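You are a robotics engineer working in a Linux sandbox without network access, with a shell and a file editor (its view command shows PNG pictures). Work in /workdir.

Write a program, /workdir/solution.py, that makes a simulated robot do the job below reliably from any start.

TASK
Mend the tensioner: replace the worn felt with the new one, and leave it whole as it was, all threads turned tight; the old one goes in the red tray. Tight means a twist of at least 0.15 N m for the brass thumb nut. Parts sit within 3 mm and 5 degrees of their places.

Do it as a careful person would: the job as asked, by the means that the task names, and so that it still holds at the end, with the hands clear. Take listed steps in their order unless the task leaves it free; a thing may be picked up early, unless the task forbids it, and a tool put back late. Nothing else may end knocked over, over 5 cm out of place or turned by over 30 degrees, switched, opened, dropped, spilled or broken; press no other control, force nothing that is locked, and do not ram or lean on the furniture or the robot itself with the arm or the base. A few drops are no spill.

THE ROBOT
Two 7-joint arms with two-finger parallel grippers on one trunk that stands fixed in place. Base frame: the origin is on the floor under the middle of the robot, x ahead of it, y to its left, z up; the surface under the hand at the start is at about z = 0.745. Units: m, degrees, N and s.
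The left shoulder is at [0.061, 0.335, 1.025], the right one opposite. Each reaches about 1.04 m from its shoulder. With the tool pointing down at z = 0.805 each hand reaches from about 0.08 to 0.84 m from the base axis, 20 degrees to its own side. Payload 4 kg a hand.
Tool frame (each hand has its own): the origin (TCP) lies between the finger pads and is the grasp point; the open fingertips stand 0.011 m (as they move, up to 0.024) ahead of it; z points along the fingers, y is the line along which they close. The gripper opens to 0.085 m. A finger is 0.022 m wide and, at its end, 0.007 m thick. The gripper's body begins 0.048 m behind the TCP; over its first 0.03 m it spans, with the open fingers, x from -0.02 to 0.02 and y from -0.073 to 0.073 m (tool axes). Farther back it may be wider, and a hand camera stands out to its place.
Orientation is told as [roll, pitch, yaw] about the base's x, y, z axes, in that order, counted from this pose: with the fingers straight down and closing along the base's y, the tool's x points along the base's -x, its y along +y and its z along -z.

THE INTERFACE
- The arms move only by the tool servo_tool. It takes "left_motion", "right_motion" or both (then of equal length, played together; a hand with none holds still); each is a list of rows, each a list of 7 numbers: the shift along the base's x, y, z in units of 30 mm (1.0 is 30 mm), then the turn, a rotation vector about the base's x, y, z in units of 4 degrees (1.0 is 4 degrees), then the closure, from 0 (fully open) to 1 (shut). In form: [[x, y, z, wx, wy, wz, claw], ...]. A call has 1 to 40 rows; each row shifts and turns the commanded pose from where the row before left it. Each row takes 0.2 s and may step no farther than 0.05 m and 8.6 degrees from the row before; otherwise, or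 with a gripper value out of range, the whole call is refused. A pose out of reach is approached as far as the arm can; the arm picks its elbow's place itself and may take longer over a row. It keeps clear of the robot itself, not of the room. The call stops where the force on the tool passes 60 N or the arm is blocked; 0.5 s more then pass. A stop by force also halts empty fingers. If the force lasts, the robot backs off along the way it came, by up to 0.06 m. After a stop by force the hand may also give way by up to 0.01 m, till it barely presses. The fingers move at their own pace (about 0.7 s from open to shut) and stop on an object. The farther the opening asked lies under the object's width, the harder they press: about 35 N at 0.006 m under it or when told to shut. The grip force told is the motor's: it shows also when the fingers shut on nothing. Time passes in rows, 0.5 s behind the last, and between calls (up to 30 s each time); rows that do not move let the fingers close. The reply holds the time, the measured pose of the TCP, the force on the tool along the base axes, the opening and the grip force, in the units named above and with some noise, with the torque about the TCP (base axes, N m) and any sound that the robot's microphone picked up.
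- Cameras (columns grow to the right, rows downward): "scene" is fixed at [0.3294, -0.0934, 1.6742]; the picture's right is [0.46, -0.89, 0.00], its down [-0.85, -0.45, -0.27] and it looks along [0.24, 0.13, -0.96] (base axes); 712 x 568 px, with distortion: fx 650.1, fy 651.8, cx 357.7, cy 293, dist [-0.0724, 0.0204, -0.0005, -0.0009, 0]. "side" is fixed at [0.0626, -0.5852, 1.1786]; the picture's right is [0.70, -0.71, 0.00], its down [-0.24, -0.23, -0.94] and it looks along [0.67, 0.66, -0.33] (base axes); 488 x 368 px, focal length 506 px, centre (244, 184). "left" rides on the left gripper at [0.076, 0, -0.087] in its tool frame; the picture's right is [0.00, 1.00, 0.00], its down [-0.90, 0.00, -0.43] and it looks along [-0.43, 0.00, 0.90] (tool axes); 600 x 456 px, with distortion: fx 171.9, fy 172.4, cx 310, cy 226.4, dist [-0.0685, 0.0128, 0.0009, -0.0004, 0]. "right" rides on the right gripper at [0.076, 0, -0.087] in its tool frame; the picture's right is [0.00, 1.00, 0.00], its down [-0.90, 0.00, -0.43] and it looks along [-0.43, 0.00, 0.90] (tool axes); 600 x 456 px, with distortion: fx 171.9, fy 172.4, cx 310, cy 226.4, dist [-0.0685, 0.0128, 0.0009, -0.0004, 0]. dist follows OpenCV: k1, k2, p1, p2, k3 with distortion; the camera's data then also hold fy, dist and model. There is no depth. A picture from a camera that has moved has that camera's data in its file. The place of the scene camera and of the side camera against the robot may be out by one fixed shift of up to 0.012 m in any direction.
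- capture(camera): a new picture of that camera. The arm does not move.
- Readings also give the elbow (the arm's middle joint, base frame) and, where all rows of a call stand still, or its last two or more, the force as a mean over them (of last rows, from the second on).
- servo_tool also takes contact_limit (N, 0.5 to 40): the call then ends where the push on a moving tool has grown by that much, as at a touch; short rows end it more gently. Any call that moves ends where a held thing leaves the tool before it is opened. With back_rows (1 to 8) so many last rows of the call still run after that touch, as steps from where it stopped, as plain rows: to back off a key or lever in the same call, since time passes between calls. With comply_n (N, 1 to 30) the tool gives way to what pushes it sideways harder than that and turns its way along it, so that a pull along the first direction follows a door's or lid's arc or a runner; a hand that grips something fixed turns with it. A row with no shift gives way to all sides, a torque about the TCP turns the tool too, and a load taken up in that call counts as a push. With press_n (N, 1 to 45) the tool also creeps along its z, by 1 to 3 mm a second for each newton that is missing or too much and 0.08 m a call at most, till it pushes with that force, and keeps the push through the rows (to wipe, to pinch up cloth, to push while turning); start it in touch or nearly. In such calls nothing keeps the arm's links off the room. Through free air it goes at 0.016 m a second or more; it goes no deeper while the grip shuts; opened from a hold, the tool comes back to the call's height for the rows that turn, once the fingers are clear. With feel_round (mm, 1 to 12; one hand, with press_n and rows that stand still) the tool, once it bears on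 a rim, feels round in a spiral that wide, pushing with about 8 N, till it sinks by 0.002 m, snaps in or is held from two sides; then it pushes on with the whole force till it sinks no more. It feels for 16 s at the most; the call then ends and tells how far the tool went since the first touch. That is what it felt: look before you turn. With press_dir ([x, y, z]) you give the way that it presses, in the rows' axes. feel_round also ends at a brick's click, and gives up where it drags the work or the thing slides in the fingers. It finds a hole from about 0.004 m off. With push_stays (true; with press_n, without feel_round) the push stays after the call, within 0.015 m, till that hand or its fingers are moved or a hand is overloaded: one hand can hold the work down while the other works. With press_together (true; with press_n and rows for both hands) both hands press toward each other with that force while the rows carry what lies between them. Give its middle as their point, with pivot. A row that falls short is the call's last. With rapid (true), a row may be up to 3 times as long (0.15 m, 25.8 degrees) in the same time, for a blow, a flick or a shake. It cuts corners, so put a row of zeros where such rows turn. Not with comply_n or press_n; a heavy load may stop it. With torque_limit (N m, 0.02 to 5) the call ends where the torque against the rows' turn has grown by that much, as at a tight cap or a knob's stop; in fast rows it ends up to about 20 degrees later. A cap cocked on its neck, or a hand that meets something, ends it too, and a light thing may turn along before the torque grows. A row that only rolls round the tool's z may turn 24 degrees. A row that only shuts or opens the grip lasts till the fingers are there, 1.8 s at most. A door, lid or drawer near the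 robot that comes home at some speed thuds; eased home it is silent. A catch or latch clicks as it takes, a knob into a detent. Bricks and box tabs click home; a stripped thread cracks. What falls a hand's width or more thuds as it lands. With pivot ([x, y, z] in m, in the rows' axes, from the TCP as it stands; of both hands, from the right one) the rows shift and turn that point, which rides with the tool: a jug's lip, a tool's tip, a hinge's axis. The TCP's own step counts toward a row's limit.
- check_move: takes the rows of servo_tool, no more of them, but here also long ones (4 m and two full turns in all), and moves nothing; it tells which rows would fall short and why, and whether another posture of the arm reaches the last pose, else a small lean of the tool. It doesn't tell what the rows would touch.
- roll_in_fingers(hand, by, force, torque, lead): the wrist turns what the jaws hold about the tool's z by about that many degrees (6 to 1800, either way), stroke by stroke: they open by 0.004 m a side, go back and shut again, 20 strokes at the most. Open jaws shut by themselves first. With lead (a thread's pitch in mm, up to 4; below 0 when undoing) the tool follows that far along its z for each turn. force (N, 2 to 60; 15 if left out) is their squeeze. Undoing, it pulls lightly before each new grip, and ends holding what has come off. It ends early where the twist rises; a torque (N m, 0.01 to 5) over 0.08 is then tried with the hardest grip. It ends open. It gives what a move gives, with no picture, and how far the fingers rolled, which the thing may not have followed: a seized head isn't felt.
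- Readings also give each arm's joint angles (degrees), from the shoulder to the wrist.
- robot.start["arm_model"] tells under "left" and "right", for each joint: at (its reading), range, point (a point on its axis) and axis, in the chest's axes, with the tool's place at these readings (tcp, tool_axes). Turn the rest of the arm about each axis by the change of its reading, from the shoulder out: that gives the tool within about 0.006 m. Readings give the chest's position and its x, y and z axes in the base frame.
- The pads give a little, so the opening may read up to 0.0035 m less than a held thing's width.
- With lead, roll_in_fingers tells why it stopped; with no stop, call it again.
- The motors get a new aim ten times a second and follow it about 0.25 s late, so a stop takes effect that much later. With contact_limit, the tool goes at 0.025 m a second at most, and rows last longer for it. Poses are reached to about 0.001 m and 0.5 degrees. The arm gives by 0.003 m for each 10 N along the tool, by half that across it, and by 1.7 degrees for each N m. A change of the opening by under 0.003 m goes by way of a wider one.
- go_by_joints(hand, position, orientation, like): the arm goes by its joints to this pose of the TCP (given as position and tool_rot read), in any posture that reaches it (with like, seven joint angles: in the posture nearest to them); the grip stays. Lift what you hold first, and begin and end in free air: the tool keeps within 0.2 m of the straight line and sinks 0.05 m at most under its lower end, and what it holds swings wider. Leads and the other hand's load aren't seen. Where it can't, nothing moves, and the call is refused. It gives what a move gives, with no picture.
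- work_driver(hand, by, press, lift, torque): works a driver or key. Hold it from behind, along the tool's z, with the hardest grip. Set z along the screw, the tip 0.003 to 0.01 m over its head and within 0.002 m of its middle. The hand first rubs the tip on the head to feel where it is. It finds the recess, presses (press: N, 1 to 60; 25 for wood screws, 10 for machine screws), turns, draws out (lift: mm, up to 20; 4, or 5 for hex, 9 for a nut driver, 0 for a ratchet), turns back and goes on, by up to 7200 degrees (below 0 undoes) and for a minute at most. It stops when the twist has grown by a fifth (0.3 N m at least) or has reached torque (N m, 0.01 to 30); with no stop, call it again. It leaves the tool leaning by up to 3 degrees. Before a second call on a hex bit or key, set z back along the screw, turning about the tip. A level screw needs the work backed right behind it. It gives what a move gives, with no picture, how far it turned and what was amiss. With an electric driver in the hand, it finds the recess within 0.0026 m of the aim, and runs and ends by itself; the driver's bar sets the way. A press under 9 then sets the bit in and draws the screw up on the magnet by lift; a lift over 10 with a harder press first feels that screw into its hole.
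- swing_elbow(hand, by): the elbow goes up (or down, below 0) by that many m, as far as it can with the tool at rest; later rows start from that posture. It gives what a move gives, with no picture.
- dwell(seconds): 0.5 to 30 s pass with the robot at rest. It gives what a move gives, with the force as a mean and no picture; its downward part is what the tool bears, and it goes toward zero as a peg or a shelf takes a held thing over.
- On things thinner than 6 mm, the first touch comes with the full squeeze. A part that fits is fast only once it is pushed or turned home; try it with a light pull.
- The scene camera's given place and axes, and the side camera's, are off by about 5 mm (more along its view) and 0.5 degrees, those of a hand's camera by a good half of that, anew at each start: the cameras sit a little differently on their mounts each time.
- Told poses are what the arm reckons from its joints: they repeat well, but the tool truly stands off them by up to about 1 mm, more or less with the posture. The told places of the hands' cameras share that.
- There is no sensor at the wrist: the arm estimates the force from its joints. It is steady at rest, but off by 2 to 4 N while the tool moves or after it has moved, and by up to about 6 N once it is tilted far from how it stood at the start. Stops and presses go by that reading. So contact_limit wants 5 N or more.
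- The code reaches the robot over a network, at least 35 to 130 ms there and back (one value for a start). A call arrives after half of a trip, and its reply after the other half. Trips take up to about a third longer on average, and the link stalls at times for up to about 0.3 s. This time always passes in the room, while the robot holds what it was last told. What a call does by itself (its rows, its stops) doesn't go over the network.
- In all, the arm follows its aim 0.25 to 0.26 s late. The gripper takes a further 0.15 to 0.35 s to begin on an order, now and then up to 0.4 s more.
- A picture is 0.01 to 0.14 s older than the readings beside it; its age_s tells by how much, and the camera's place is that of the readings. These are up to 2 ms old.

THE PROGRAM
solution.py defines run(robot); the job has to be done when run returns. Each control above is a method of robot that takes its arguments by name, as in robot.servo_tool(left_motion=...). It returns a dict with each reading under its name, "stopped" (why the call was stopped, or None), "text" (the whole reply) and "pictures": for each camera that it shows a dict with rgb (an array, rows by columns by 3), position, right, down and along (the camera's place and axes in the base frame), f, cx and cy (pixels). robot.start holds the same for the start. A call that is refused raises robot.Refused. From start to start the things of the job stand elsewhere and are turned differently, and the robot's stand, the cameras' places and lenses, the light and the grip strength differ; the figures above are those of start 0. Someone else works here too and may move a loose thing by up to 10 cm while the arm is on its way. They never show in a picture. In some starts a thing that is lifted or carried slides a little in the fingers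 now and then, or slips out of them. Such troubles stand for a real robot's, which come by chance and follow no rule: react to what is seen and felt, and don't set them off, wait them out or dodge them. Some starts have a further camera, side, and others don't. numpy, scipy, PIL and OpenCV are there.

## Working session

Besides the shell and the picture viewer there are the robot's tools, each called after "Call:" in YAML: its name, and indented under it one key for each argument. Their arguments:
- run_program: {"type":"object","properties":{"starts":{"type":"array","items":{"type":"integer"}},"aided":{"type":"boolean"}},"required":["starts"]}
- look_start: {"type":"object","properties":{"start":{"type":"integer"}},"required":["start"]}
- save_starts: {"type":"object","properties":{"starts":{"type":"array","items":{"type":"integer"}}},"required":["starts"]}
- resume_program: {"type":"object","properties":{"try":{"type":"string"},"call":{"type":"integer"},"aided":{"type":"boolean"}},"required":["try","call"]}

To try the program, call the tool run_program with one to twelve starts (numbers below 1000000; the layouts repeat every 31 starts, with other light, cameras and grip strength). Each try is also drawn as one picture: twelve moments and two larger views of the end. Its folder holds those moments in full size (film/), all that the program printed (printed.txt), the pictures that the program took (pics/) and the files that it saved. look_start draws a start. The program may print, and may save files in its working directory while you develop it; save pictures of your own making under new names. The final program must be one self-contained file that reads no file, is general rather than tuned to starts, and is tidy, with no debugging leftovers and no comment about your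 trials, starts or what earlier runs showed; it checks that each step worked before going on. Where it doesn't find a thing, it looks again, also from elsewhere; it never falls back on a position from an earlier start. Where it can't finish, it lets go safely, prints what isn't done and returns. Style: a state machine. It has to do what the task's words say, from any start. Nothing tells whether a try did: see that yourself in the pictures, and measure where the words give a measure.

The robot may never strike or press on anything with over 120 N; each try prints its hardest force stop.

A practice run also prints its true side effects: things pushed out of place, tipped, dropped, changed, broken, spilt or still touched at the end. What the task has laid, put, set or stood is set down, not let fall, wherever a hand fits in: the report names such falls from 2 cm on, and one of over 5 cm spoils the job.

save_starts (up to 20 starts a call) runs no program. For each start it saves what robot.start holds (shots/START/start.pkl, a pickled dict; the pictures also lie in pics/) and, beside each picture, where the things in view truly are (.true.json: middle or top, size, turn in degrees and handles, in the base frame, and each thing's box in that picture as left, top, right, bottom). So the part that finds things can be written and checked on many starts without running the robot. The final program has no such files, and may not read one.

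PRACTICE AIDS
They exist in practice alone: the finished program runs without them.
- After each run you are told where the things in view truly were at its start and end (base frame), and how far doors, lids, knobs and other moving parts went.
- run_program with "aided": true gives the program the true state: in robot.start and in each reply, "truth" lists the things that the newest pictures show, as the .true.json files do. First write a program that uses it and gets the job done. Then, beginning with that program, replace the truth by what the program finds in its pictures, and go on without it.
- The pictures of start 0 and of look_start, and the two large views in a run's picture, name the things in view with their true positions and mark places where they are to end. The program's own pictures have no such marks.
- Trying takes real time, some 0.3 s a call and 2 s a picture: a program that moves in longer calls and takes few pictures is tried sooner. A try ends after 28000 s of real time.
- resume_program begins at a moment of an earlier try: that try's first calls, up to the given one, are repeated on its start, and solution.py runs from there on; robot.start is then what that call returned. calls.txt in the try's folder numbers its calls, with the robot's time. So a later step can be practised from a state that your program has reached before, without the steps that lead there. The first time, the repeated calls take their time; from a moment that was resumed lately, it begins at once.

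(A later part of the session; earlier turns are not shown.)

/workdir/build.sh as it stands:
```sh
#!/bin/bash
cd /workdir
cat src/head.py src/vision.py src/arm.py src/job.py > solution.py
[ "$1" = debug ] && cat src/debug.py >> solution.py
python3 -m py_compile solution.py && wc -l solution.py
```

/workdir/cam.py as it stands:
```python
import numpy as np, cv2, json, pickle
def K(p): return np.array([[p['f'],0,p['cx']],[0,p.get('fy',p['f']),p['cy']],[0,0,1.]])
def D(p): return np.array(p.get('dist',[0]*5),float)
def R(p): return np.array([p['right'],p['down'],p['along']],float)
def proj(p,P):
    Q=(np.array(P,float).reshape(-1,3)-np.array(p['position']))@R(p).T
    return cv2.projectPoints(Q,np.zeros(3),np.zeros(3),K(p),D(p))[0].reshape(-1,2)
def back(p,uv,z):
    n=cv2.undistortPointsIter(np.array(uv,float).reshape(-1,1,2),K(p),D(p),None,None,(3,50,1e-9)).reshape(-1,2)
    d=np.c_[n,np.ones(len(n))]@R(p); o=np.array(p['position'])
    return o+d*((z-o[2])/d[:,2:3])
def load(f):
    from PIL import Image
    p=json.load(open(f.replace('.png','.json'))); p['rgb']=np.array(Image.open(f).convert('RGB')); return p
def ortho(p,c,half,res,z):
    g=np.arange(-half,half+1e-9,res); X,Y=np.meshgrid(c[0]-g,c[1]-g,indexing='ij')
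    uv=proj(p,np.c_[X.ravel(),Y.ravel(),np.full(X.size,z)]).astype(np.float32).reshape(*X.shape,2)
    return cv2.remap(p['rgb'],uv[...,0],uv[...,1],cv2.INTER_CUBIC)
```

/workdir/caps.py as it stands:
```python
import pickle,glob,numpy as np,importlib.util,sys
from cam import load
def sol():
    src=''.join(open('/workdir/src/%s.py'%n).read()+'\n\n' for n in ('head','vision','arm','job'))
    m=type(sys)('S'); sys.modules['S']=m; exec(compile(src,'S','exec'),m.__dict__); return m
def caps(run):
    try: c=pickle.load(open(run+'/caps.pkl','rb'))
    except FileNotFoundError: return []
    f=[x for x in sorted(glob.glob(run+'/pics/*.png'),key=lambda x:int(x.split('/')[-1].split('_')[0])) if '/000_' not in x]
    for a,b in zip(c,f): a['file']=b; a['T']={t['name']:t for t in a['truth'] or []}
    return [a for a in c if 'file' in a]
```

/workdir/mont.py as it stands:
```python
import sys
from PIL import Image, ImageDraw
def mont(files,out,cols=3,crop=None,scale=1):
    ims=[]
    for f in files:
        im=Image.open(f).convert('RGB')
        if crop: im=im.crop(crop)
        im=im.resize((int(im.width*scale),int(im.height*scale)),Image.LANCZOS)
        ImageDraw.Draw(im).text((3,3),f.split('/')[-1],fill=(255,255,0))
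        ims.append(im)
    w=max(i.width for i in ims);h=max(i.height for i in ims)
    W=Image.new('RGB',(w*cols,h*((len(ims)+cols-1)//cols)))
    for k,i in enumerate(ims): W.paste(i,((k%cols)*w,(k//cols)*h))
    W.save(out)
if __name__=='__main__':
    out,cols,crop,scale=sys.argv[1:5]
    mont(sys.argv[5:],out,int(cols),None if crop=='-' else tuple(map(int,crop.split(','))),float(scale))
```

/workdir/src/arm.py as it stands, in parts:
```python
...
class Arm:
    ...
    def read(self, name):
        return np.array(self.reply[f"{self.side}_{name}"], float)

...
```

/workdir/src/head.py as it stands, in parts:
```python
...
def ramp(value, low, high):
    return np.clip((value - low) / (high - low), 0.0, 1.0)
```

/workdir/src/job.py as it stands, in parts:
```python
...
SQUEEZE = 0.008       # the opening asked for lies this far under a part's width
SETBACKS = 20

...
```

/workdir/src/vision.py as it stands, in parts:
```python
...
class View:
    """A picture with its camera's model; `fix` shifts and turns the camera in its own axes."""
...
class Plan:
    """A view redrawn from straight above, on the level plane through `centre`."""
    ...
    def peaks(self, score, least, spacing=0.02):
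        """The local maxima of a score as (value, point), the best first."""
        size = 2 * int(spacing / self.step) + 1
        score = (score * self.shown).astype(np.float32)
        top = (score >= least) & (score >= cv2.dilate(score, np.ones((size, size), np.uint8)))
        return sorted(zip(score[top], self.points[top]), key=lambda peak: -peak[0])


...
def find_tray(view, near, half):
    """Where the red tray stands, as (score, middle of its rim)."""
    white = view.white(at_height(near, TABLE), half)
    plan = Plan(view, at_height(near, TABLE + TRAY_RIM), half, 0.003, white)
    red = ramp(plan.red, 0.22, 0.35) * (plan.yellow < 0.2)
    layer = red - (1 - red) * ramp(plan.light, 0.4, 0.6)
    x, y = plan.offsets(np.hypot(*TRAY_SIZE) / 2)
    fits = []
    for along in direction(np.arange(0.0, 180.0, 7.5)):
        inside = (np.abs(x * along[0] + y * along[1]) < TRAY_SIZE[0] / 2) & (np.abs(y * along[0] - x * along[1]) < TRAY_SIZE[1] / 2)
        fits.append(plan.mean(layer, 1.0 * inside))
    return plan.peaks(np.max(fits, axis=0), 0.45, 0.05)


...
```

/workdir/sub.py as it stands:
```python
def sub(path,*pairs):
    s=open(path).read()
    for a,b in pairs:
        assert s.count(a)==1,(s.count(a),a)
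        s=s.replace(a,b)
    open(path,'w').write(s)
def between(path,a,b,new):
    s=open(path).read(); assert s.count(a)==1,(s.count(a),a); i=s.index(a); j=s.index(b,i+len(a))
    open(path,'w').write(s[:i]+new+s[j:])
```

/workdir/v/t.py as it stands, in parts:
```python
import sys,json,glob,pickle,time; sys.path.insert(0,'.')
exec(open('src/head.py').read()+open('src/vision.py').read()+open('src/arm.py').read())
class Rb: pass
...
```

View /workdir/v/m.png

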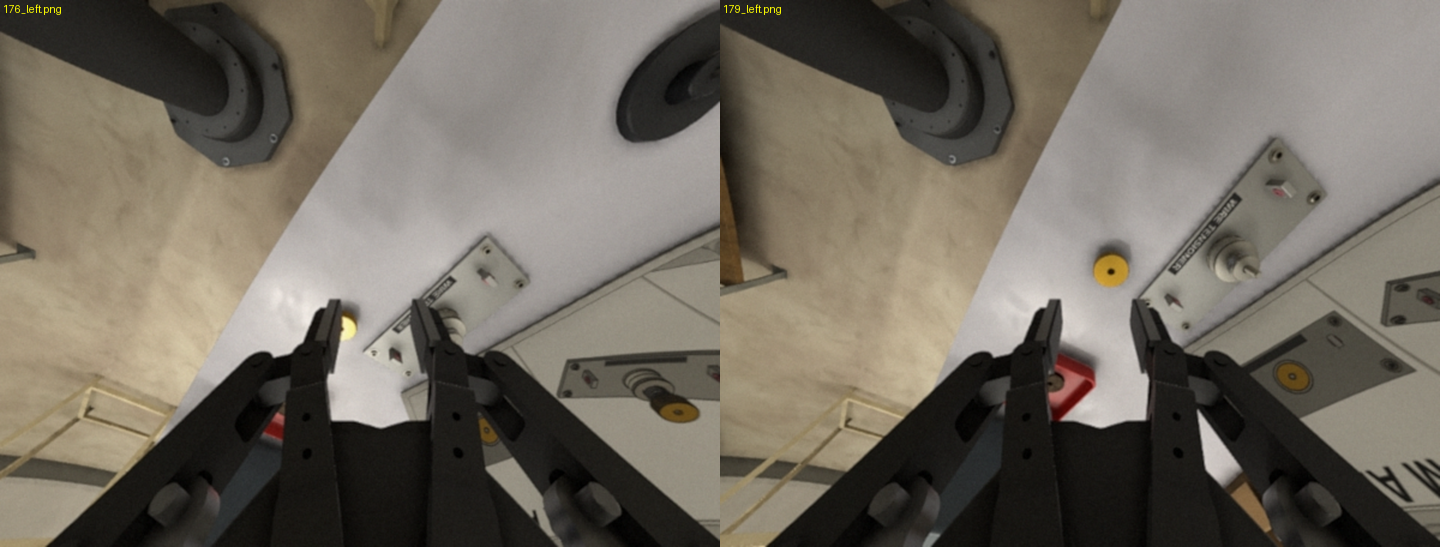

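```bash
cd /workdir && python3 - <<'E'
from sub import *
sub('src/vision.py',("red = ramp(plan.red, 0.22, 0.35) * (plan.yellow < 0.2)","red = ramp(plan.red, 0.15, 0.27) * (plan.yellow < 0.1)"),
("plan.peaks(np.max(fits, axis=0), 0.45, 0.05)","plan.peaks(np.max(fits, axis=0), 0.27, 0.05)"))
E
python3 - <<'E'
from caps import *
import json
S=sol()
old=S.Plan.peaks
S.Plan.peaks=lambda s,sc,l,sp=0.02: old(s,sc,0.08,sp)
for r in sorted(glob.glob('runs/014_*')):
    for c in caps(r)[:22]:
        if c['state'] in('discard','check_tray'):
            v=S.View(load(c['file']),c['fix'] if c['cam']!='scene' else np.zeros(6))
            t=np.array(c['T']['red tray']['centre'])
            print(c['file'],c['state'],[(round(float(s),2),((p-t)[:2]*1000).round()) for s,p in S.find_tray(v,t,0.2)])
out=[]
for d in sorted(glob.glob('shots/*'),key=lambda x:int(x.split('/')[-1])):
    st=pickle.load(open(d+'/start.pkl','rb'))
    v=S.View(st['pictures']['scene'])
    r=S.find_tray(v,np.array([0.68,0,0.745]),0.45)
    out.append(d[6:]+':'+','.join('%.2f'%s for s,p in r))
print(' '.join(out))
E
```

```text
runs/014_start0/pics/134_left.png discard [(0.66, array([0., 6.]))]
runs/014_start0/pics/135_scene.png discard [(0.37, array([-6.,  0.]))]
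runs/014_start0/pics/153_left.png discard [(0.68, array([0., 9.]))]
runs/014_start0/pics/154_scene.png discard [(0.36, array([-6.,  0.]))]
runs/014_start0/pics/172_left.png discard [(0.69, array([0., 9.]))]
runs/014_start0/pics/173_scene.png discard [(0.35, array([-6.,  0.]))]
runs/014_start1/pics/134_left.png discard [(0.62, array([-3.,  6.]))]
runs/014_start1/pics/141_left.png check_tray [(0.73, array([0., 3.]))]
runs/014_start14/pics/134_left.png discard [(0.59, array([-3.,  3.]))]
runs/014_start14/pics/141_left.png check_tray [(0.77, array([-3.,  3.]))]
runs/014_start6/pics/128_right.png discard [(0.49, array([0., 0.]))]
runs/014_start6/pics/133_right.png check_tray [(0.69, array([0., 0.]))]
0:0.94 1:0.92 2:0.86 3:0.92 4:0.93 5:0.91 6:0.89 7:0.82 8:0.94 9:0.91 10:0.91 11:0.89 12:0.86 13:0.90 14:0.96 15:0.92 16:0.88 17:0.90 18:0.89 19:0.86 20:0.93 21:0.76 22:0.93 23:0.97 24:0.93 25:0.87 26:0.87 27:0.89 28:0.88 29:0.94 30:0.87 31:0.88 32:0.88 33:0.91 34:0.48 35:0.84 36:0.94 37:0.86 38:0.86 39:0.97 40:0.89 41:0.85 42:0.91 43:0.96 44:0.97 45:0.94 46:0.90 47:0.91 57:0.89 59:0.86 61:0.89
```

```bash
cd /workdir && sed -i 's/ramp(plan.red, 0.15, 0.27) \* (plan.yellow < 0.1)/ramp(plan.red, 0.16, 0.28) * (plan.yellow < 0.2)/' src/vision.py && python3 - <<'E'
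from caps import *
S=sol()
old=S.Plan.peaks
S.Plan.peaks=lambda s,sc,l,sp=0.02: old(s,sc,0.08,sp)
out=[]
for d in sorted(glob.glob('shots/*'),key=lambda x:int(x.split('/')[-1])):
    st=pickle.load(open(d+'/start.pkl','rb'))
    v=S.View(st['pictures']['scene'])
    r=S.find_tray(v,np.array([0.68,0,0.745]),0.45)
    out.append(d[6:]+':'+','.join('%.2f'%s for s,p in r))
print(' '.join(out))
E
sed -i 's/^SETBACKS = 20/SETBACKS = 14/' src/job.py; ./build.sh debug
```

```text
0:0.97 1:0.97 2:0.92 3:0.98 4:0.95 5:0.97 6:0.97 7:0.83 8:0.98 9:0.93 10:0.92 11:0.95 12:0.94 13:0.97 14:0.96 15:0.97 16:0.97 17:0.94 18:0.92 19:0.97 20:0.97 21:0.81 22:0.95 23:0.97 24:0.97 25:0.94 26:0.92 27:0.96 28:0.94 29:0.97 30:0.97 31:0.97 32:0.96 33:0.95 34:0.53 35:0.89 36:0.98 37:0.94 38:0.94 39:0.97 40:0.97 41:0.94 42:0.97 43:0.96 44:0.97 45:0.97 46:0.98 47:0.98 57:0.96 59:0.95 61:0.97
1132 solution.py
```

Call:
run_program:
  starts: [0,2,3,4,5,8,9,10,12,13,15,28]
  aided: true

```text
start 0: the program ran to its end; ended at 459 s after 223 calls; force stops 0; side effects: none; picture: runs/015_start0/film.png
truly, at the start (base frame, m): new felt middle [0.614, 0.238, 0.766], turned -72.0 degrees; sprung pressure disc middle [0.67, 0.01, 0.772], turned -90.0 degrees; brass thumb nut middle [0.67, 0.01, 0.786], turned -90.0 degrees; worn felt middle [0.67, 0.01, 0.762], turned -90.0 degrees; scrap dish top [0.62, -0.22, 0.749], turned -90.0 degrees; coil turns tester middle [0.615, -0.442, 0.802], turned 0.0 degrees; felt holder middle [0.614, 0.238, 0.759], turned -72.0 degrees; tester power slider middle [0.565, -0.52, 0.783], slid to 0.0 (shut 0.0, open 0.018); red tray middle [0.62, -0.22, 0.755], turned -90.0 degrees; blue test button middle [0.639, -0.52, 0.776], slid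 to -0.0 (shut 0.0, open 0.003); tensioner leaflet middle [0.841, 0.012, 0.878], turned -87.0 degrees
truly, at the end (base frame, m): new felt middle [0.669, 0.011, 0.762], turned -91.0 degrees; sprung pressure disc middle [0.67, 0.011, 0.772], turned -90.0 degrees; brass thumb nut middle [0.67, 0.01, 0.786], turned -10.0 degrees; worn felt middle [0.618, -0.213, 0.752], turned -108.0 degrees; scrap dish top [0.619, -0.22, 0.749], turned -90.0 degrees; tensioner leaflet middle [0.841, 0.012, 0.878], turned -87.0 degrees; felt holder middle [0.614, 0.238, 0.759], turned -72.0 degrees; red tray middle [0.619, -0.22, 0.755], turned -90.0 degrees; tester power slider middle [0.565, -0.52, 0.783], slid to 0.0 (shut 0.0, open 0.018); coil turns tester middle [0.615, -0.442, 0.802], turned 0.0 degrees; blue test button middle [0.639, -0.52, 0.776], slid to -0.0 (shut 0.0, open 0.003)
truly, parts that move: tester power slider slides from 0 (shut) to 18 (open) mm: 0 at the start, 0 to 0 on the way, 0 at the end; blue test button slides from 0 (shut) to 3 (open) mm: -0 at the start, -0 to -0 on the way, -0 at the end
left 0 setbacks 0

start 2: the program ran to its end; ended at 539 s after 253 calls; force stops 0; side effects: none; picture: runs/015_start2/film.png
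truly, at the start (base frame, m): new felt middle [0.686, 0.207, 0.766], turned -63.0 degrees; sprung pressure disc middle [0.72, 0.06, 0.772], turned -90.0 degrees; brass thumb nut middle [0.72, 0.06, 0.786], turned -90.0 degrees; worn felt middle [0.72, 0.06, 0.762], turned -90.0 degrees; scrap dish top [0.63, 0.055, 0.749], turned -94.0 degrees; felt holder middle [0.686, 0.207, 0.759], turned -63.0 degrees; red tray middle [0.63, 0.055, 0.755], turned -94.0 degrees; coil turns tester middle [0.665, -0.393, 0.802], turned 0.0 degrees; tensioner leaflet middle [0.886, 0.115, 0.878], turned -82.0 degrees
truly, at the end (base frame, m): new felt middle [0.72, 0.06, 0.762], turned -74.0 degrees; sprung pressure disc middle [0.72, 0.059, 0.772], turned -93.0 degrees; brass thumb nut middle [0.72, 0.06, 0.786], turned 0.0 degrees; worn felt middle [0.628, 0.055, 0.752], turned -95.0 degrees; scrap dish top [0.63, 0.054, 0.749], turned -94.0 degrees; red tray middle [0.63, 0.054, 0.755], turned -94.0 degrees; felt holder middle [0.686, 0.207, 0.759], turned -63.0 degrees; tensioner leaflet middle [0.886, 0.115, 0.878], turned -82.0 degrees; tester power slider middle [0.615, -0.47, 0.783], slid to 0.0 (shut 0.0, open 0.018); coil turns tester middle [0.665, -0.393, 0.802], turned 0.0 degrees
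truly, parts that move: tester power slider slides from 0 (shut) to 18 (open) mm: 0 at the start, 0 to 0 on the way, 0 at the end
the pressure disc has shifted in the fingers; trying again
the pressure disc slipped out; trying again
left 0 setbacks 2

start 3: the program ran to its end; ended at 493 s after 225 calls; force stops 0; side effects: none; picture: runs/015_start3/film.png
truly, at the start (base frame, m): new felt middle [0.698, 0.235, 0.766], turned -61.0 degrees; sprung pressure disc middle [0.72, 0.06, 0.772], turned -90.0 degrees; brass thumb nut middle [0.72, 0.06, 0.786], turned -90.0 degrees; worn felt middle [0.72, 0.06, 0.762], turned -90.0 degrees; scrap dish top [0.67, -0.17, 0.749], turned -90.0 degrees; red tray middle [0.67, -0.17, 0.755], turned -90.0 degrees; coil turns tester middle [0.665, -0.393, 0.802], turned 0.0 degrees; felt holder middle [0.698, 0.235, 0.759], turned -61.0 degrees
truly, at the end (base frame, m): new felt middle [0.721, 0.059, 0.762], turned -74.0 degrees; sprung pressure disc middle [0.72, 0.059, 0.772], turned -91.0 degrees; brass thumb nut middle [0.72, 0.06, 0.786], turned -4.0 degrees; worn felt middle [0.667, -0.165, 0.752], turned -108.0 degrees; scrap dish top [0.668, -0.171, 0.749], turned -90.0 degrees; felt holder middle [0.698, 0.235, 0.759], turned -61.0 degrees; red tray middle [0.668, -0.171, 0.755], turned -90.0 degrees; tensioner leaflet middle [0.91, 0.05, 0.878], turned -97.0 degrees; tester power slider middle [0.615, -0.47, 0.783], slid to 0.0 (shut 0.0, open 0.018); coil turns tester middle [0.665, -0.393, 0.802], turned 0.0 degrees
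truly, parts that move: tester power slider slides from 0 (shut) to 18 (open) mm: 0 at the start, 0 to 0 on the way, 0 at the end
left 0 setbacks 0

start 4: the program ran to its end; ended at 447 s after 221 calls; force stops 0; side effects: none; picture: runs/015_start4/film.png
truly, at the start (base frame, m): new felt middle [0.673, 0.411, 0.766], turned -103.0 degrees; sprung pressure disc middle [0.62, 0.16, 0.772], turned -90.0 degrees; brass thumb nut middle [0.62, 0.16, 0.786], turned -90.0 degrees; worn felt middle [0.62, 0.16, 0.762], turned -90.0 degrees; scrap dish top [0.57, -0.07, 0.749], turned -90.0 degrees; red tray middle [0.57, -0.07, 0.755], turned -90.0 degrees; felt holder middle [0.673, 0.411, 0.759], turned -103.0 degrees; coil turns tester middle [0.565, -0.292, 0.802], turned 0.0 degrees
truly, at the end (base frame, m): new felt middle [0.62, 0.16, 0.762], turned -128.0 degrees; sprung pressure disc middle [0.619, 0.16, 0.772], turned -89.0 degrees; brass thumb nut middle [0.62, 0.16, 0.786], turned -117.0 degrees; worn felt middle [0.57, -0.069, 0.752], turned -110.0 degrees; scrap dish top [0.57, -0.07, 0.749], turned -90.0 degrees; red tray middle [0.57, -0.07, 0.755], turned -90.0 degrees; tensioner leaflet middle [0.842, 0.135, 0.878], turned -85.0 degrees; felt holder middle [0.673, 0.411, 0.759], turned -103.0 degrees; tester power slider middle [0.515, -0.37, 0.783], slid to 0.0 (shut 0.0, open 0.018); coil turns tester middle [0.565, -0.292, 0.802], turned 0.0 degrees; blue test button middle [0.589, -0.37, 0.776], slid to -0.0 (shut 0.0, open 0.003)
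truly, parts that move: tester power slider slides from 0 (shut) to 18 (open) mm: 0 at the start, 0 to 0 on the way, 0 at the end; blue test button slides from 0 (shut) to 3 (open) mm: -0 at the start, -0 to -0 on the way, -0 at the end
left 0 setbacks 0

start 5: the program ran to its end; ended at 285 s after 174 calls; force stops 0; side effects: none; picture: runs/015_start5/film.png
truly, at the start (base frame, m): new felt middle [0.63, 0.289, 0.766], turned -59.0 degrees; sprung pressure disc middle [0.67, 0.11, 0.772], turned -90.0 degrees; brass thumb nut middle [0.67, 0.11, 0.786], turned -90.0 degrees; worn felt middle [0.67, 0.11, 0.762], turned -90.0 degrees; scrap dish top [0.62, -0.12, 0.749], turned -90.0 degrees; red tray middle [0.62, -0.12, 0.755], turned -90.0 degrees; coil turns tester middle [0.615, -0.343, 0.802], turned 0.0 degrees; felt holder middle [0.63, 0.289, 0.759], turned -59.0 degrees
truly, at the end (base frame, m): new felt middle [0.563, 0.041, 0.748], turned -64.0 degrees; sprung pressure disc middle [0.584, 0.186, 0.753], turned -86.0 degrees; brass thumb nut middle [0.583, 0.112, 0.751], turned 27.0 degrees; worn felt middle [0.621, -0.12, 0.752], turned -110.0 degrees; scrap dish top [0.62, -0.12, 0.749], turned -90.0 degrees; red tray middle [0.62, -0.12, 0.755], turned -90.0 degrees; felt holder middle [0.63, 0.289, 0.759], turned -59.0 degrees; tester power slider middle [0.565, -0.42, 0.783], slid to 0.0 (shut 0.0, open 0.018); coil turns tester middle [0.615, -0.343, 0.802], turned 0.0 degrees; blue test button middle [0.639, -0.42, 0.776], slid to -0.0 (shut 0.0, open 0.003)
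truly, parts that move: tester power slider slides from 0 (shut) to 18 (open) mm: 0 at the start, 0 to 0 on the way, 0 at the end; blue test button slides from 0 (shut) to 3 (open) mm: -0 at the start, -0 to -0 on the way, -0 at the end
the pressure disc slipped out; trying again
the new felt has shifted in the fingers; trying again
Stopped: the new felt is not to be found. Not done: fit the new felt; fit the pressure disc; put the thumb nut on; turn the thumb nut tight.
left 4 setbacks 2

start 8: the program ran to its end; ended at 498 s after 238 calls; force stops 0; side effects: none; picture: runs/015_start8/film.png
truly, at the start (base frame, m): new felt middle [0.691, 0.188, 0.766], turned -86.0 degrees; sprung pressure disc middle [0.67, 0.01, 0.772], turned -90.0 degrees; brass thumb nut middle [0.67, 0.01, 0.786], turned -90.0 degrees; worn felt middle [0.67, 0.01, 0.762], turned -90.0 degrees; scrap dish top [0.62, -0.22, 0.749], turned -90.0 degrees; coil turns tester middle [0.615, -0.442, 0.802], turned 0.0 degrees; tester power slider middle [0.565, -0.52, 0.783], slid to 0.0 (shut 0.0, open 0.018); red tray middle [0.62, -0.22, 0.755], turned -90.0 degrees; blue test button middle [0.639, -0.52, 0.776], slid to -0.0 (shut 0.0, open 0.003); felt holder middle [0.691, 0.188, 0.759], turned -86.0 degrees
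truly, at the end (base frame, m): new felt middle [0.67, 0.011, 0.762], turned -101.0 degrees; sprung pressure disc middle [0.67, 0.011, 0.772], turned -92.0 degrees; brass thumb nut middle [0.67, 0.01, 0.786], turned -7.0 degrees; worn felt middle [0.621, -0.217, 0.752], turned -109.0 degrees; scrap dish top [0.621, -0.22, 0.749], turned -90.0 degrees; felt holder middle [0.691, 0.188, 0.759], turned -86.0 degrees; red tray middle [0.621, -0.22, 0.755], turned -90.0 degrees; tensioner leaflet middle [0.872, 0.024, 0.878], turned -100.0 degrees; tester power slider middle [0.565, -0.52, 0.783], slid to 0.0 (shut 0.0, open 0.018); coil turns tester middle [0.615, -0.442, 0.802], turned 0.0 degrees; blue test button middle [0.639, -0.52, 0.776], slid to -0.0 (shut 0.0, open 0.003)
truly, parts that move: tester power slider slides from 0 (shut) to 18 (open) mm: 0 at the start, 0 to 0 on the way, 0 at the end; blue test button slides from 0 (shut) to 3 (open) mm: -0 at the start, -0 to -0 on the way, -0 at the end
left 0 setbacks 0

start 9: the program ran to its end; ended at 430 s after 222 calls; force stops 0; side effects: none; picture: runs/015_start9/film.png
truly, at the start (base frame, m): new felt middle [0.658, 0.296, 0.766], turned -99.0 degrees; sprung pressure disc middle [0.72, 0.11, 0.772], turned -90.0 degrees; brass thumb nut middle [0.72, 0.11, 0.786], turned -90.0 degrees; worn felt middle [0.72, 0.11, 0.762], turned -90.0 degrees; scrap dish top [0.67, -0.12, 0.749], turned -90.0 degrees; red tray middle [0.67, -0.12, 0.755], turned -90.0 degrees; coil turns tester middle [0.665, -0.343, 0.802], turned 0.0 degrees; felt holder middle [0.658, 0.296, 0.759], turned -99.0 degrees
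truly, at the end (base frame, m): new felt middle [0.72, 0.11, 0.762], turned -115.0 degrees; sprung pressure disc middle [0.719, 0.11, 0.772], turned -90.0 degrees; brass thumb nut middle [0.72, 0.11, 0.786], turned -121.0 degrees; worn felt middle [0.669, -0.115, 0.752], turned -107.0 degrees; scrap dish top [0.67, -0.12, 0.749], turned -90.0 degrees; felt holder middle [0.658, 0.296, 0.759], turned -99.0 degrees; red tray middle [0.67, -0.12, 0.755], turned -90.0 degrees; tensioner leaflet middle [0.931, 0.069, 0.878], turned -95.0 degrees; tester power slider middle [0.615, -0.42, 0.783], slid to 0.0 (shut 0.0, open 0.018); coil turns tester middle [0.665, -0.343, 0.802], turned 0.0 degrees
truly, parts that move: tester power slider slides from 0 (shut) to 18 (open) mm: 0 at the start, 0 to 0 on the way, 0 at the end; blue test button slides from 0 (shut) to 3 (open) mm: -0 at the start, -0 to -0 on the way, -0 at the end
left 0 setbacks 0

start 10: the program ran to its end; ended at 456 s after 229 calls; force stops 0; side effects: none; picture: runs/015_start10/film.png
truly, at the start (base frame, m): new felt middle [0.571, 0.222, 0.766], turned -85.0 degrees; sprung pressure disc middle [0.67, 0.01, 0.772], turned -90.0 degrees; brass thumb nut middle [0.67, 0.01, 0.786], turned -90.0 degrees; worn felt middle [0.67, 0.01, 0.762], turned -90.0 degrees; scrap dish top [0.62, -0.22, 0.749], turned -90.0 degrees; coil turns tester middle [0.615, -0.442, 0.802], turned 0.0 degrees; felt holder middle [0.571, 0.222, 0.759], turned -85.0 degrees; tester power slider middle [0.565, -0.52, 0.783], slid to 0.0 (shut 0.0, open 0.018); red tray middle [0.62, -0.22, 0.755], turned -90.0 degrees; blue test button middle [0.639, -0.52, 0.776], slid to -0.0 (shut 0.0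, open 0.003); tensioner leaflet middle [0.846, 0.053, 0.878], turned -96.0 degrees
truly, at the end (base frame, m): new felt middle [0.67, 0.011, 0.762], turned -99.0 degrees; sprung pressure disc middle [0.67, 0.011, 0.772], turned -94.0 degrees; brass thumb nut middle [0.67, 0.01, 0.786], turned -4.0 degrees; worn felt middle [0.621, -0.213, 0.752], turned -108.0 degrees; scrap dish top [0.621, -0.221, 0.749], turned -90.0 degrees; felt holder middle [0.571, 0.222, 0.759], turned -85.0 degrees; tensioner leaflet middle [0.846, 0.053, 0.878], turned -96.0 degrees; red tray middle [0.621, -0.221, 0.755], turned -90.0 degrees; tester power slider middle [0.565, -0.52, 0.783], slid to 0.0 (shut 0.0, open 0.018); coil turns tester middle [0.615, -0.442, 0.802], turned 0.0 degrees; blue test button middle [0.639, -0.52, 0.776], slid to -0.0 (shut 0.0, open 0.003)
truly, parts that move: tester power slider slides from 0 (shut) to 18 (open) mm: 0 at the start, 0 to 0 on the way, 0 at the end; blue test button slides from 0 (shut) to 3 (open) mm: -0 at the start, -0 to -0 on the way, -0 at the end
left 0 setbacks 0

start 12: the program ran to its end; ended at 401 s after 221 calls; force stops 0; side effects: none; picture: runs/015_start12/film.png
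truly, at the start (base frame, m): new felt middle [0.583, 0.422, 0.766], turned -99.0 degrees; sprung pressure disc middle [0.67, 0.16, 0.772], turned -90.0 degrees; brass thumb nut middle [0.67, 0.16, 0.786], turned -90.0 degrees; worn felt middle [0.67, 0.16, 0.762], turned -90.0 degrees; scrap dish top [0.571, 0.222, 0.749], turned -91.0 degrees; felt holder middle [0.583, 0.422, 0.759], turned -99.0 degrees; red tray middle [0.571, 0.222, 0.755], turned -91.0 degrees
truly, at the end (base frame, m): new felt middle [0.67, 0.16, 0.762], turned -124.0 degrees; sprung pressure disc middle [0.67, 0.16, 0.772], turned -89.0 degrees; brass thumb nut middle [0.67, 0.16, 0.786], turned -117.0 degrees; worn felt middle [0.572, 0.223, 0.752], turned -85.0 degrees; scrap dish top [0.572, 0.222, 0.749], turned -91.0 degrees; red tray middle [0.572, 0.222, 0.755], turned -91.0 degrees; tensioner leaflet middle [0.862, 0.132, 0.878], turned -78.0 degrees; felt holder middle [0.583, 0.422, 0.759], turned -99.0 degrees; tester power slider middle [0.565, -0.37, 0.783], slid to 0.0 (shut 0.0, open 0.018); coil turns tester middle [0.615, -0.293, 0.802], turned 0.0 degrees; blue test button middle [0.639, -0.37, 0.776], slid to -0.0 (shut 0.0, open 0.003)
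truly, parts that move: tester power slider slides from 0 (shut) to 18 (open) mm: 0 at the start, 0 to 0 on the way, 0 at the end; blue test button slides from 0 (shut) to 3 (open) mm: -0 at the start, -0 to -0 on the way, -0 at the end
left 0 setbacks 0

start 13: the program ran to its end; ended at 482 s after 224 calls; force stops 0; side effects: none; picture: runs/015_start13/film.png
truly, at the start (base frame, m): new felt middle [0.667, 0.282, 0.766], turned -124.0 degrees; sprung pressure disc middle [0.72, 0.06, 0.772], turned -90.0 degrees; brass thumb nut middle [0.72, 0.06, 0.786], turned -90.0 degrees; scrap dish top [0.67, -0.17, 0.749], turned -90.0 degrees; red tray middle [0.67, -0.17, 0.755], turned -90.0 degrees; coil turns tester middle [0.665, -0.392, 0.802], turned 0.0 degrees; felt holder middle [0.667, 0.282, 0.759], turned -124.0 degrees
truly, at the end (base frame, m): new felt middle [0.72, 0.06, 0.762], turned -143.0 degrees; sprung pressure disc middle [0.72, 0.06, 0.772], turned -91.0 degrees; brass thumb nut middle [0.72, 0.06, 0.786], turned -1.0 degrees; worn felt middle [0.669, -0.165, 0.752], turned -108.0 degrees; scrap dish top [0.669, -0.17, 0.749], turned -90.0 degrees; felt holder middle [0.667, 0.282, 0.759], turned -124.0 degrees; red tray middle [0.669, -0.17, 0.755], turned -90.0 degrees; tensioner leaflet middle [0.913, 0.088, 0.878], turned -89.0 degrees; tester power slider middle [0.615, -0.47, 0.783], slid to 0.0 (shut 0.0, open 0.018); coil turns tester middle [0.665, -0.392, 0.802], turned 0.0 degrees
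truly, parts that move: tester power slider slides from 0 (shut) to 18 (open) mm: 0 at the start, 0 to 0 on the way, 0 at the end; blue test button slides from 0 (shut) to 3 (open) mm: -0 at the start, -0 to -0 on the way, -0 at the end
left 0 setbacks 0

start 15: the program ran to its end; ended at 536 s after 249 calls; force stops 0; side effects: none; picture: runs/015_start15/film.png
truly, at the start (base frame, m): new felt middle [0.563, 0.117, 0.766], turned -115.0 degrees; sprung pressure disc middle [0.67, 0.01, 0.772], turned -90.0 degrees; brass thumb nut middle [0.67, 0.01, 0.786], turned -90.0 degrees; worn felt middle [0.67, 0.01, 0.762], turned -90.0 degrees; scrap dish top [0.62, -0.22, 0.749], turned -90.0 degrees; coil turns tester middle [0.615, -0.442, 0.802], turned 0.0 degrees; tester power slider middle [0.565, -0.52, 0.783], slid to 0.0 (shut 0.0, open 0.018); red tray middle [0.62, -0.22, 0.755], turned -90.0 degrees; blue test button middle [0.639, -0.52, 0.776], slid to -0.0 (shut 0.0, open 0.003); felt holder middle [0.563, 0.117, 0.759], turned -115.0 degrees
truly, at the end (base frame, m): new felt middle [0.669, 0.011, 0.762], turned -120.0 degrees; sprung pressure disc middle [0.67, 0.011, 0.772], turned -91.0 degrees; brass thumb nut middle [0.67, 0.01, 0.786], turned -8.0 degrees; worn felt middle [0.618, -0.214, 0.752], turned -107.0 degrees; scrap dish top [0.62, -0.22, 0.749], turned -90.0 degrees; felt holder middle [0.563, 0.117, 0.759], turned -115.0 degrees; tensioner leaflet middle [0.852, -0.008, 0.878], turned -101.0 degrees; red tray middle [0.62, -0.22, 0.755], turned -90.0 degrees; tester power slider middle [0.565, -0.52, 0.783], slid to 0.0 (shut 0.0, open 0.018); coil turns tester middle [0.615, -0.442, 0.802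], turned 0.0 degrees; blue test button middle [0.639, -0.52, 0.776], slid to -0.0 (shut 0.0, open 0.003)
truly, parts that move: tester power slider slides from 0 (shut) to 18 (open) mm: 0 at the start, 0 to 0 on the way, 0 at the end; blue test button slides from 0 (shut) to 3 (open) mm: -0 at the start, -0 to -0 on the way, -0 at the end
the thumb nut slipped out; trying again
left 0 setbacks 1

start 28: the program ran to its end; ended at 472 s after 236 calls; force stops 0; side effects: none; picture: runs/015_start28/film.png
truly, at the start (base frame, m): new felt middle [0.826, -0.034, 0.766], turned -124.0 degrees; sprung pressure disc middle [0.693, -0.255, 0.772], turned -135.0 degrees; brass thumb nut middle [0.693, -0.255, 0.786], turned -135.0 degrees; scrap dish top [0.72, -0.117, 0.749], turned -7.0 degrees; coil turns tester middle [0.334, -0.536, 0.802], turned -45.0 degrees; tester power slider middle [0.244, -0.555, 0.783], slid to 0.0 (shut 0.0, open 0.018); blue test button middle [0.296, -0.607, 0.776], slid to -0.0 (shut 0.0, open 0.003); tensioner leaflet middle [0.83, -0.384, 0.878], turned -144.0 degrees
truly, at the end (base frame, m): new felt middle [0.692, -0.254, 0.762], turned -139.0 degrees; sprung pressure disc middle [0.692, -0.254, 0.772], turned -136.0 degrees; brass thumb nut middle [0.693, -0.255, 0.786], turned -159.0 degrees; worn felt middle [0.72, -0.116, 0.752], turned -124.0 degrees; scrap dish top [0.72, -0.117, 0.749], turned -7.0 degrees; red tray middle [0.72, -0.117, 0.755], turned -7.0 degrees; tensioner leaflet middle [0.83, -0.384, 0.878], turned -144.0 degrees; felt holder middle [0.826, -0.034, 0.759], turned -124.0 degrees; coil turns tester middle [0.334, -0.536, 0.802], turned -45.0 degrees
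truly, parts that move: tester power slider slides from 0 (shut) to 18 (open) mm: 0 at the start, 0 to 0 on the way, 0 at the end; blue test button slides from 0 (shut) to 3 (open) mm: -0 at the start, -0 to -0 on the way, -0 at the end
the thumb nut is not in the fingers; trying again
left 0 setbacks 1
```

```bash
cd /workdir && cat > lg.py <<'E'
import sys,re
def short(l):
    l=l.rstrip()
    l=re.sub(r" el \S+ q7 \S+","",l); l=l.replace("{'contact_limit': 6}","CL").replace(' servo ',' s')
    l=re.sub(r"\[.stopped in row \d+ \(\w+ hand\): the force on the tool changed[^\]]*\]","TOUCH",l)
    return l.replace(', ',',')[:230]
L=open(sys.argv[1]+'/log.txt').read().split('\n')
a,b=int(sys.argv[2]),int(sys.argv[3]); n=0
for l in L:
    m=re.match(r'(\d+) ',l)
    if m: n=int(m.group(1))
    if a<=n<=b: print(short(l))
E
python3 lg.py runs/015_start5 90 200
```

```text
90 170.9 s5  p [0.5825,0.1117,0.8328] r [-0.2,-0.1,-48.2] F [1.0,-0.1,-0.3] g 0.0411 0.1
PRINT done: take the thumb nut off
== grip pressure disc
91 172.3 s4  p [0.6692,0.11,0.8365] r [-0.1,0.1,-45.5] F [1.1,-0.1,-0.6] g 0.0332 0.0
92 174.8 s10 CL p [0.6695,0.1103,0.7949] r [0.0,0.1,-45.5] F [1.2,0.9,0.9] g 0.0332 0.2
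93 176.6 s1  p [0.6696,0.1103,0.7952] r [0.0,0.1,-45.5] F [1.5,1.0,1.1] g 0.0196 29.8  disc [0.67,0.11,0.773] t0
== park pressure disc
94 CAP left
  -> free_spot [0.582,0.186,0.7451] point [0.6696,0.1101,0.7651]
95 179.1 s6  p [0.6698,0.11,0.8281] r [0.0,0.0,-45.5] F [0.9,1.1,-0.7] g 0.0123 0.0 ['stopped in row 6 (left hand): the held thing left the tool; the commanded pose is now the measured one'] disc [0.67,0.11,0.772] t0
== slipped pressure disc
96 180.2 s1  p [0.6698,0.11,0.8281] r [0.0,0.0,-45.5] F [1.0,1.0,-1.4] g 0.0332 0.1
97 181.2 s2  p [0.6693,0.1098,0.8375] r [0.0,0.0,-45.5] F [1.4,-0.4,-1.9] g 0.0332 0.1
PRINT the pressure disc slipped out; trying again
== grip pressure disc
98 182.1 s2  p [0.6694,0.1096,0.8377] r [0.0,0.0,-45.5] F [0.9,0.4,-1.6] g 0.0332 0.1
99 184.7 s10 CL p [0.6702,0.1102,0.7943] r [0.0,0.0,-45.5] F [0.6,0.3,0.3] g 0.0332 0.0
100 186.5 s1  p [0.6702,0.1102,0.7954] r [0.0,0.1,-45.5] F [0.1,-0.3,2.4] g 0.0196 29.3
== park pressure disc
101 CAP left
  -> free_spot [0.582,0.186,0.7451] point [0.6696,0.1101,0.7651]
102 188.3 s6  p [0.6704,0.1098,0.8289] r [0.0,0.0,-45.5] F [1.3,0.3,-1.0] g 0.0196 29.8  disc [0.671,0.11,0.806] t0
103 190.4 s7  p [0.583,0.1866,0.8118] r [0.1,0.0,-40.9] F [2.1,0.1,0.0] g 0.0196 30.1  disc [0.583,0.187,0.789] t0
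104 192.2 s6 CL p [0.583,0.1866,0.7918] r [0.1,0.0,-40.9] F [1.6,0.1,-0.2] g 0.0196 29.8  disc [0.583,0.187,0.769] t0
105 194.4 s9 CL p [0.5831,0.1866,0.7754] r [0.1,0.0,-40.9] F [1.2,0.2,0.6] g 0.0196 30.0 TOUCH disc [0.583,0.187,0.753] t0
106 195.7 s4 CL p [0.5833,0.1862,0.7754] r [0.1,0.0,-40.9] F [1.8,0.3,1.2] g 0.0196 29.7 TOUCH disc [0.584,0.186,0.753] t0
107 196.8 s1  p [0.5833,0.1863,0.7754] r [0.1,0.0,-40.9] F [1.7,0.1,1.2] g 0.0319 0.1
108 198.4 s5  p [0.5829,0.1864,0.8376] r [0.1,0.0,-40.9] F [1.2,-0.5,-1.9] g 0.0319 0.0
PRINT done: take the pressure disc off
== grip worn felt
109 199.9 s5  p [0.669,0.1101,0.831] r [-0.1,0.1,-45.5] F [-0.7,-0.8,-0.6] g 0.0469 0.0
110 202.7 s11 CL p [0.6688,0.1102,0.7831] r [-0.1,0.1,-45.5] F [0.6,-0.6,-0.3] g 0.0469 0.1
111 204.6 s1  p [0.67,0.1099,0.7829] r [0.0,0.1,-45.5] F [1.5,-0.3,0.6] g 0.0332 29.1  worn [0.67,0.11,0.763] t3
== discard worn felt
112 206.3 s6  p [0.6702,0.1097,0.8218] r [0.0,0.1,-45.5] F [1.2,-0.9,-2.1] g 0.0332 29.9  worn [0.671,0.11,0.802] t3
113 209.5 s13  p [0.6236,-0.1156,0.8061] r [-0.1,-3.2,-63.8] F [-0.1,-0.8,0.1] g 0.0332 29.5  worn [0.624,-0.117,0.786] t4
114 CAP left worn [0.624,-0.117,0.787] t4
115 210.5 s2  p [0.6209,-0.1191,0.8059] r [-0.1,-3.2,-64.3] F [1.6,0.7,-0.6] g 0.0332 28.8  worn [0.622,-0.12,0.786] t4
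116 213.2 s11 CL p [0.621,-0.119,0.7727] r [0.0,-3.2,-64.3] F [0.7,1.1,5.2] g 0.0332 28.9  worn [0.622,-0.12,0.753] t4
117 214.8 s1  p [0.6207,-0.1188,0.7726] r [-0.1,-3.1,-64.3] F [1.6,-0.4,0.2] g 0.0411 0.1  worn [0.621,-0.12,0.752] t0
118 216.5 s5  p [0.6206,-0.118,0.8288] r [-0.1,-3.2,-64.3] F [-0.1,0.4,0.0] g 0.0411 0.2
== check_tray worn felt
119 CAP left
PRINT done: put the worn felt in the tray
== find new felt
120 220.2 s15  p [0.6316,0.2959,0.8273] r [0.0,0.1,-28.9] F [0.6,-0.3,0.1] g 0.0473 0.1
121 CAP left
  -> sightings [[0.631,0.288,0.7631],[0.638,0.283,0.7451]] point [0.6316,0.2959,0.8057]
== grip new felt
122 221.3 s2  p [0.6311,0.2875,0.8285] r [0.1,0.1,-28.9] F [1.8,0.9,0.0] g 0.0473 0.1
123 223.9 s10 CL p [0.631,0.2874,0.7838] r [0.0,0.1,-28.9] F [0.3,-0.1,0.1] g 0.0473 0.1
124 225.8 s1  p [0.631,0.2874,0.7839] r [0.0,0.1,-28.9] F [0.6,-0.2,-0.7] g 0.0341 29.4  new [0.63,0.288,0.766] t1
125 CAP left
  -> held_centre [0.6284,0.2883,0.7631] point [0.631,0.2874,0.7623]
== fit new felt
126 227.2 s4  p [0.631,0.2875,0.8022] r [0.0,0.1,-28.9] F [0.2,-1.6,-1.9] g 0.0341 29.7  new [0.63,0.288,0.785] t1
127 229.9 s11  p [0.6719,0.1088,0.8186] r [-0.2,0.1,-45.2] F [0.5,0.2,-0.8] g 0.0337 27.8  new [0.671,0.11,0.803] t1
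128 CAP left
  -> held_centre [0.6723,0.1088,0.7978] point [0.6697,0.1104,0.7978]
PRINT the new felt has shifted in the fingers; trying again
== regrasp new felt
129 CAP left
  -> free_spot [0.561,0.042,0.7451] point [0.6697,0.1104,0.7978]
130 232.2 s8  p [0.5625,0.04,0.8019] r [-0.2,0.2,-55.5] F [1.3,1.0,-1.1] g 0.0337 28.3  new [0.562,0.041,0.786] t1
131 233.8 s5 CL p [0.5624,0.0395,0.7812] r [0.2,-0.1,-55.5] F [1.5,1.2,1.0] g 0.0337 28.4  new [0.562,0.041,0.766] t1
132 235.9 s9 CL p [0.5632,0.04,0.7682] r [0.2,-0.1,-55.5] F [0.6,0.0,1.2] g 0.0337 28.8 TOUCH new [0.563,0.041,0.753] t1
133 237.0 s4 CL p [0.5631,0.04,0.7683] r [0.2,-0.1,-55.5] F [0.3,-0.2,0.5] g 0.0337 28.4 TOUCH
134 238.2 s1  p [0.5631,0.04,0.7682] r [0.2,-0.1,-55.5] F [0.5,-0.2,0.7] g 0.0451 0.1  new [0.563,0.041,0.748] t0
135 239.7 s5  p [0.5627,0.0398,0.8277] r [0.2,-0.1,-55.5] F [0.8,0.1,-1.9] g 0.0451 0.1
== find new felt
136 241.2 s2  p [0.561,0.0423,0.8312] r [-0.1,0.1,-55.5] F [1.3,-1.3,-0.8] g 0.0464 0.0
137 CAP left
  -> sightings [] point [0.5609,0.0423,0.8066]
138 CAP scene
  -> sightings [] point [0.5609,0.0423,0.8066]
139 243.5 s4  p [0.5307,0.0432,0.9104] r [-0.4,0.1,-56.8] F [2.3,-1.8,-2.1] g 0.0851 0.0
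140 244.4 s2  p [0.5311,0.0434,0.9095] r [-0.5,0.1,-56.8] F [1.7,-1.0,-1.1] g 0.0851 0.1
141 CAP left
142 CAP scene
143 245.5 s2  p [0.5308,0.042,0.9094] r [-0.5,0.1,-56.8] F [1.4,0.6,-1.7] g 0.0851 0.0
  -> sightings [[0.562,0.041,0.7451]] point [0.5306,0.0419,0.8848]
144 247.5 s4  p [0.5623,0.0412,0.8312] r [-0.3,0.3,-55.5] F [0.1,-0.1,0.8] g 0.0464 0.0
145 CAP left
  -> sightings [] point [0.5621,0.0412,0.8066]
  -> sightings [] point [0.5621,0.0412,0.8066]
146 249.7 s4  p [0.5309,0.0433,0.9105] r [-0.2,-0.1,-56.8] F [1.1,-1.0,-2.0] g 0.0851 0.2
147 251.2 s5  p [0.5344,0.1431,0.91] r [-0.2,-0.1,-46.9] F [0.3,-0.4,-1.2] g 0.0851 0.1
148 CAP left
149 CAP scene
150 252.9 s5  p [0.531,0.0424,0.9092] r [-0.3,0.3,-56.9] F [1.1,-0.7,0.1] g 0.0851 0.1
  -> sightings [[0.562,0.042,0.7451],[0.624,-0.121,0.7491]] point [0.5308,0.0424,0.8846]
151 255.7 s8  p [0.6234,-0.1191,0.8317] r [-0.2,-2.6,-63.7] F [0.0,0.4,-0.2] g 0.0464 0.0
152 CAP left
  -> sightings [] point [0.6238,-0.1201,0.8066]
  -> sightings [[0.625,-0.119,0.7491]] point [0.6238,-0.1201,0.8066]
153 258.7 s8  p [0.5307,0.0427,0.9105] r [-0.2,0.2,-56.8] F [1.5,-0.9,-0.4] g 0.0851 0.1
154 260.2 s5  p [0.5276,-0.0575,0.9102] r [-0.2,0.4,-65.2] F [0.0,1.3,-0.8] g 0.0851 0.0
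155 CAP left
156 CAP scene
157 261.9 s5  p [0.5319,0.0436,0.911] r [-0.3,0.0,-56.9] F [0.5,-1.1,-0.7] g 0.0851 0.1
  -> sightings [[0.622,-0.121,0.7491]] point [0.5317,0.0436,0.8858]
  -> sightings [] point [0.5317,0.0436,0.8858]
158 264.0 s2  p [0.5318,0.0433,0.9108] r [-0.3,0.0,-56.9] F [0.8,-1.1,-0.4] g 0.0851 0.1
159 266.3 s9  p [0.4434,-0.1548,0.9098] r [-0.2,0.3,-76.9] F [1.2,-0.2,-0.8] g 0.0851 0.0
160 CAP left
161 CAP scene
162 268.8 s9  p [0.5308,0.0434,0.9109] r [-0.2,0.1,-56.9] F [1.3,-1.2,-1.1] g 0.0851 0.0
  -> sightings [[0.558,0.038,0.7451],[0.62,-0.119,0.7491]] point [0.5307,0.0435,0.8857]
  -> sightings [[0.625,-0.119,0.7491]] point [0.5307,0.0435,0.8857]
163 270.8 s2  p [0.5308,0.0429,0.9096] r [-0.2,0.2,-56.9] F [1.0,-0.6,-0.7] g 0.0851 0.0
164 272.6 s5  p [0.4308,0.0465,0.91] r [-0.3,0.1,-63.2] F [1.7,-0.4,-1.2] g 0.0851 0.1
165 CAP left
166 CAP scene
167 274.4 s5  p [0.531,0.0425,0.9102] r [-0.1,0.2,-57.0] F [0.2,0.3,-0.7] g 0.0851 0.1
  -> sightings [[0.559,0.041,0.7451],[0.621,-0.12,0.7491]] point [0.5309,0.0426,0.885]
  -> sightings [] point [0.5309,0.0426,0.885]
168 276.6 s2  p [0.5309,0.0426,0.9103] r [-0.1,0.2,-57.0] F [1.2,0.6,-0.5] g 0.0851 0.0
169 278.9 s9  p [0.4581,0.2464,0.9104] r [-0.4,0.0,-37.3] F [0.2,-1.3,-0.4] g 0.0851 0.1
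170 CAP left
171 CAP scene
172 281.4 s9  p [0.531,0.0424,0.9099] r [-0.3,0.3,-56.7] F [-0.1,-1.0,-0.2] g 0.0851 0.0
  -> sightings [[0.561,0.045,0.7451]] point [0.5308,0.0425,0.8847]
  -> sightings [[0.625,-0.119,0.7491]] point [0.5308,0.0425,0.8847]
== let_go new felt
173 283.2 s1  p [0.531,0.0427,0.9101] r [-0.4,0.3,-56.7] F [0.9,-0.2,-0.8] g 0.0851 0.1
== withdraw new felt
174 284.9 s6  p [0.431,0.0469,0.9406] r [-0.3,0.2,-56.7] F [2.4,-0.1,-0.8] g 0.0851 0.0
PRINT Stopped: the new felt is not to be found. Not done: fit the new felt; fit the pressure disc; put the thumb nut on; turn the thumb nut tight.
```

```bash
cd /workdir && python3 - <<'E'
from caps import *
from mont import mont
C={c['n']:c for c in caps('runs/015_start5')}
mont([C[n]['file'] for n in (121,125,128,129,137,141)],'v/m.png',3,(220,170,400,310),3.2)
E
```

```text
(no output)
```

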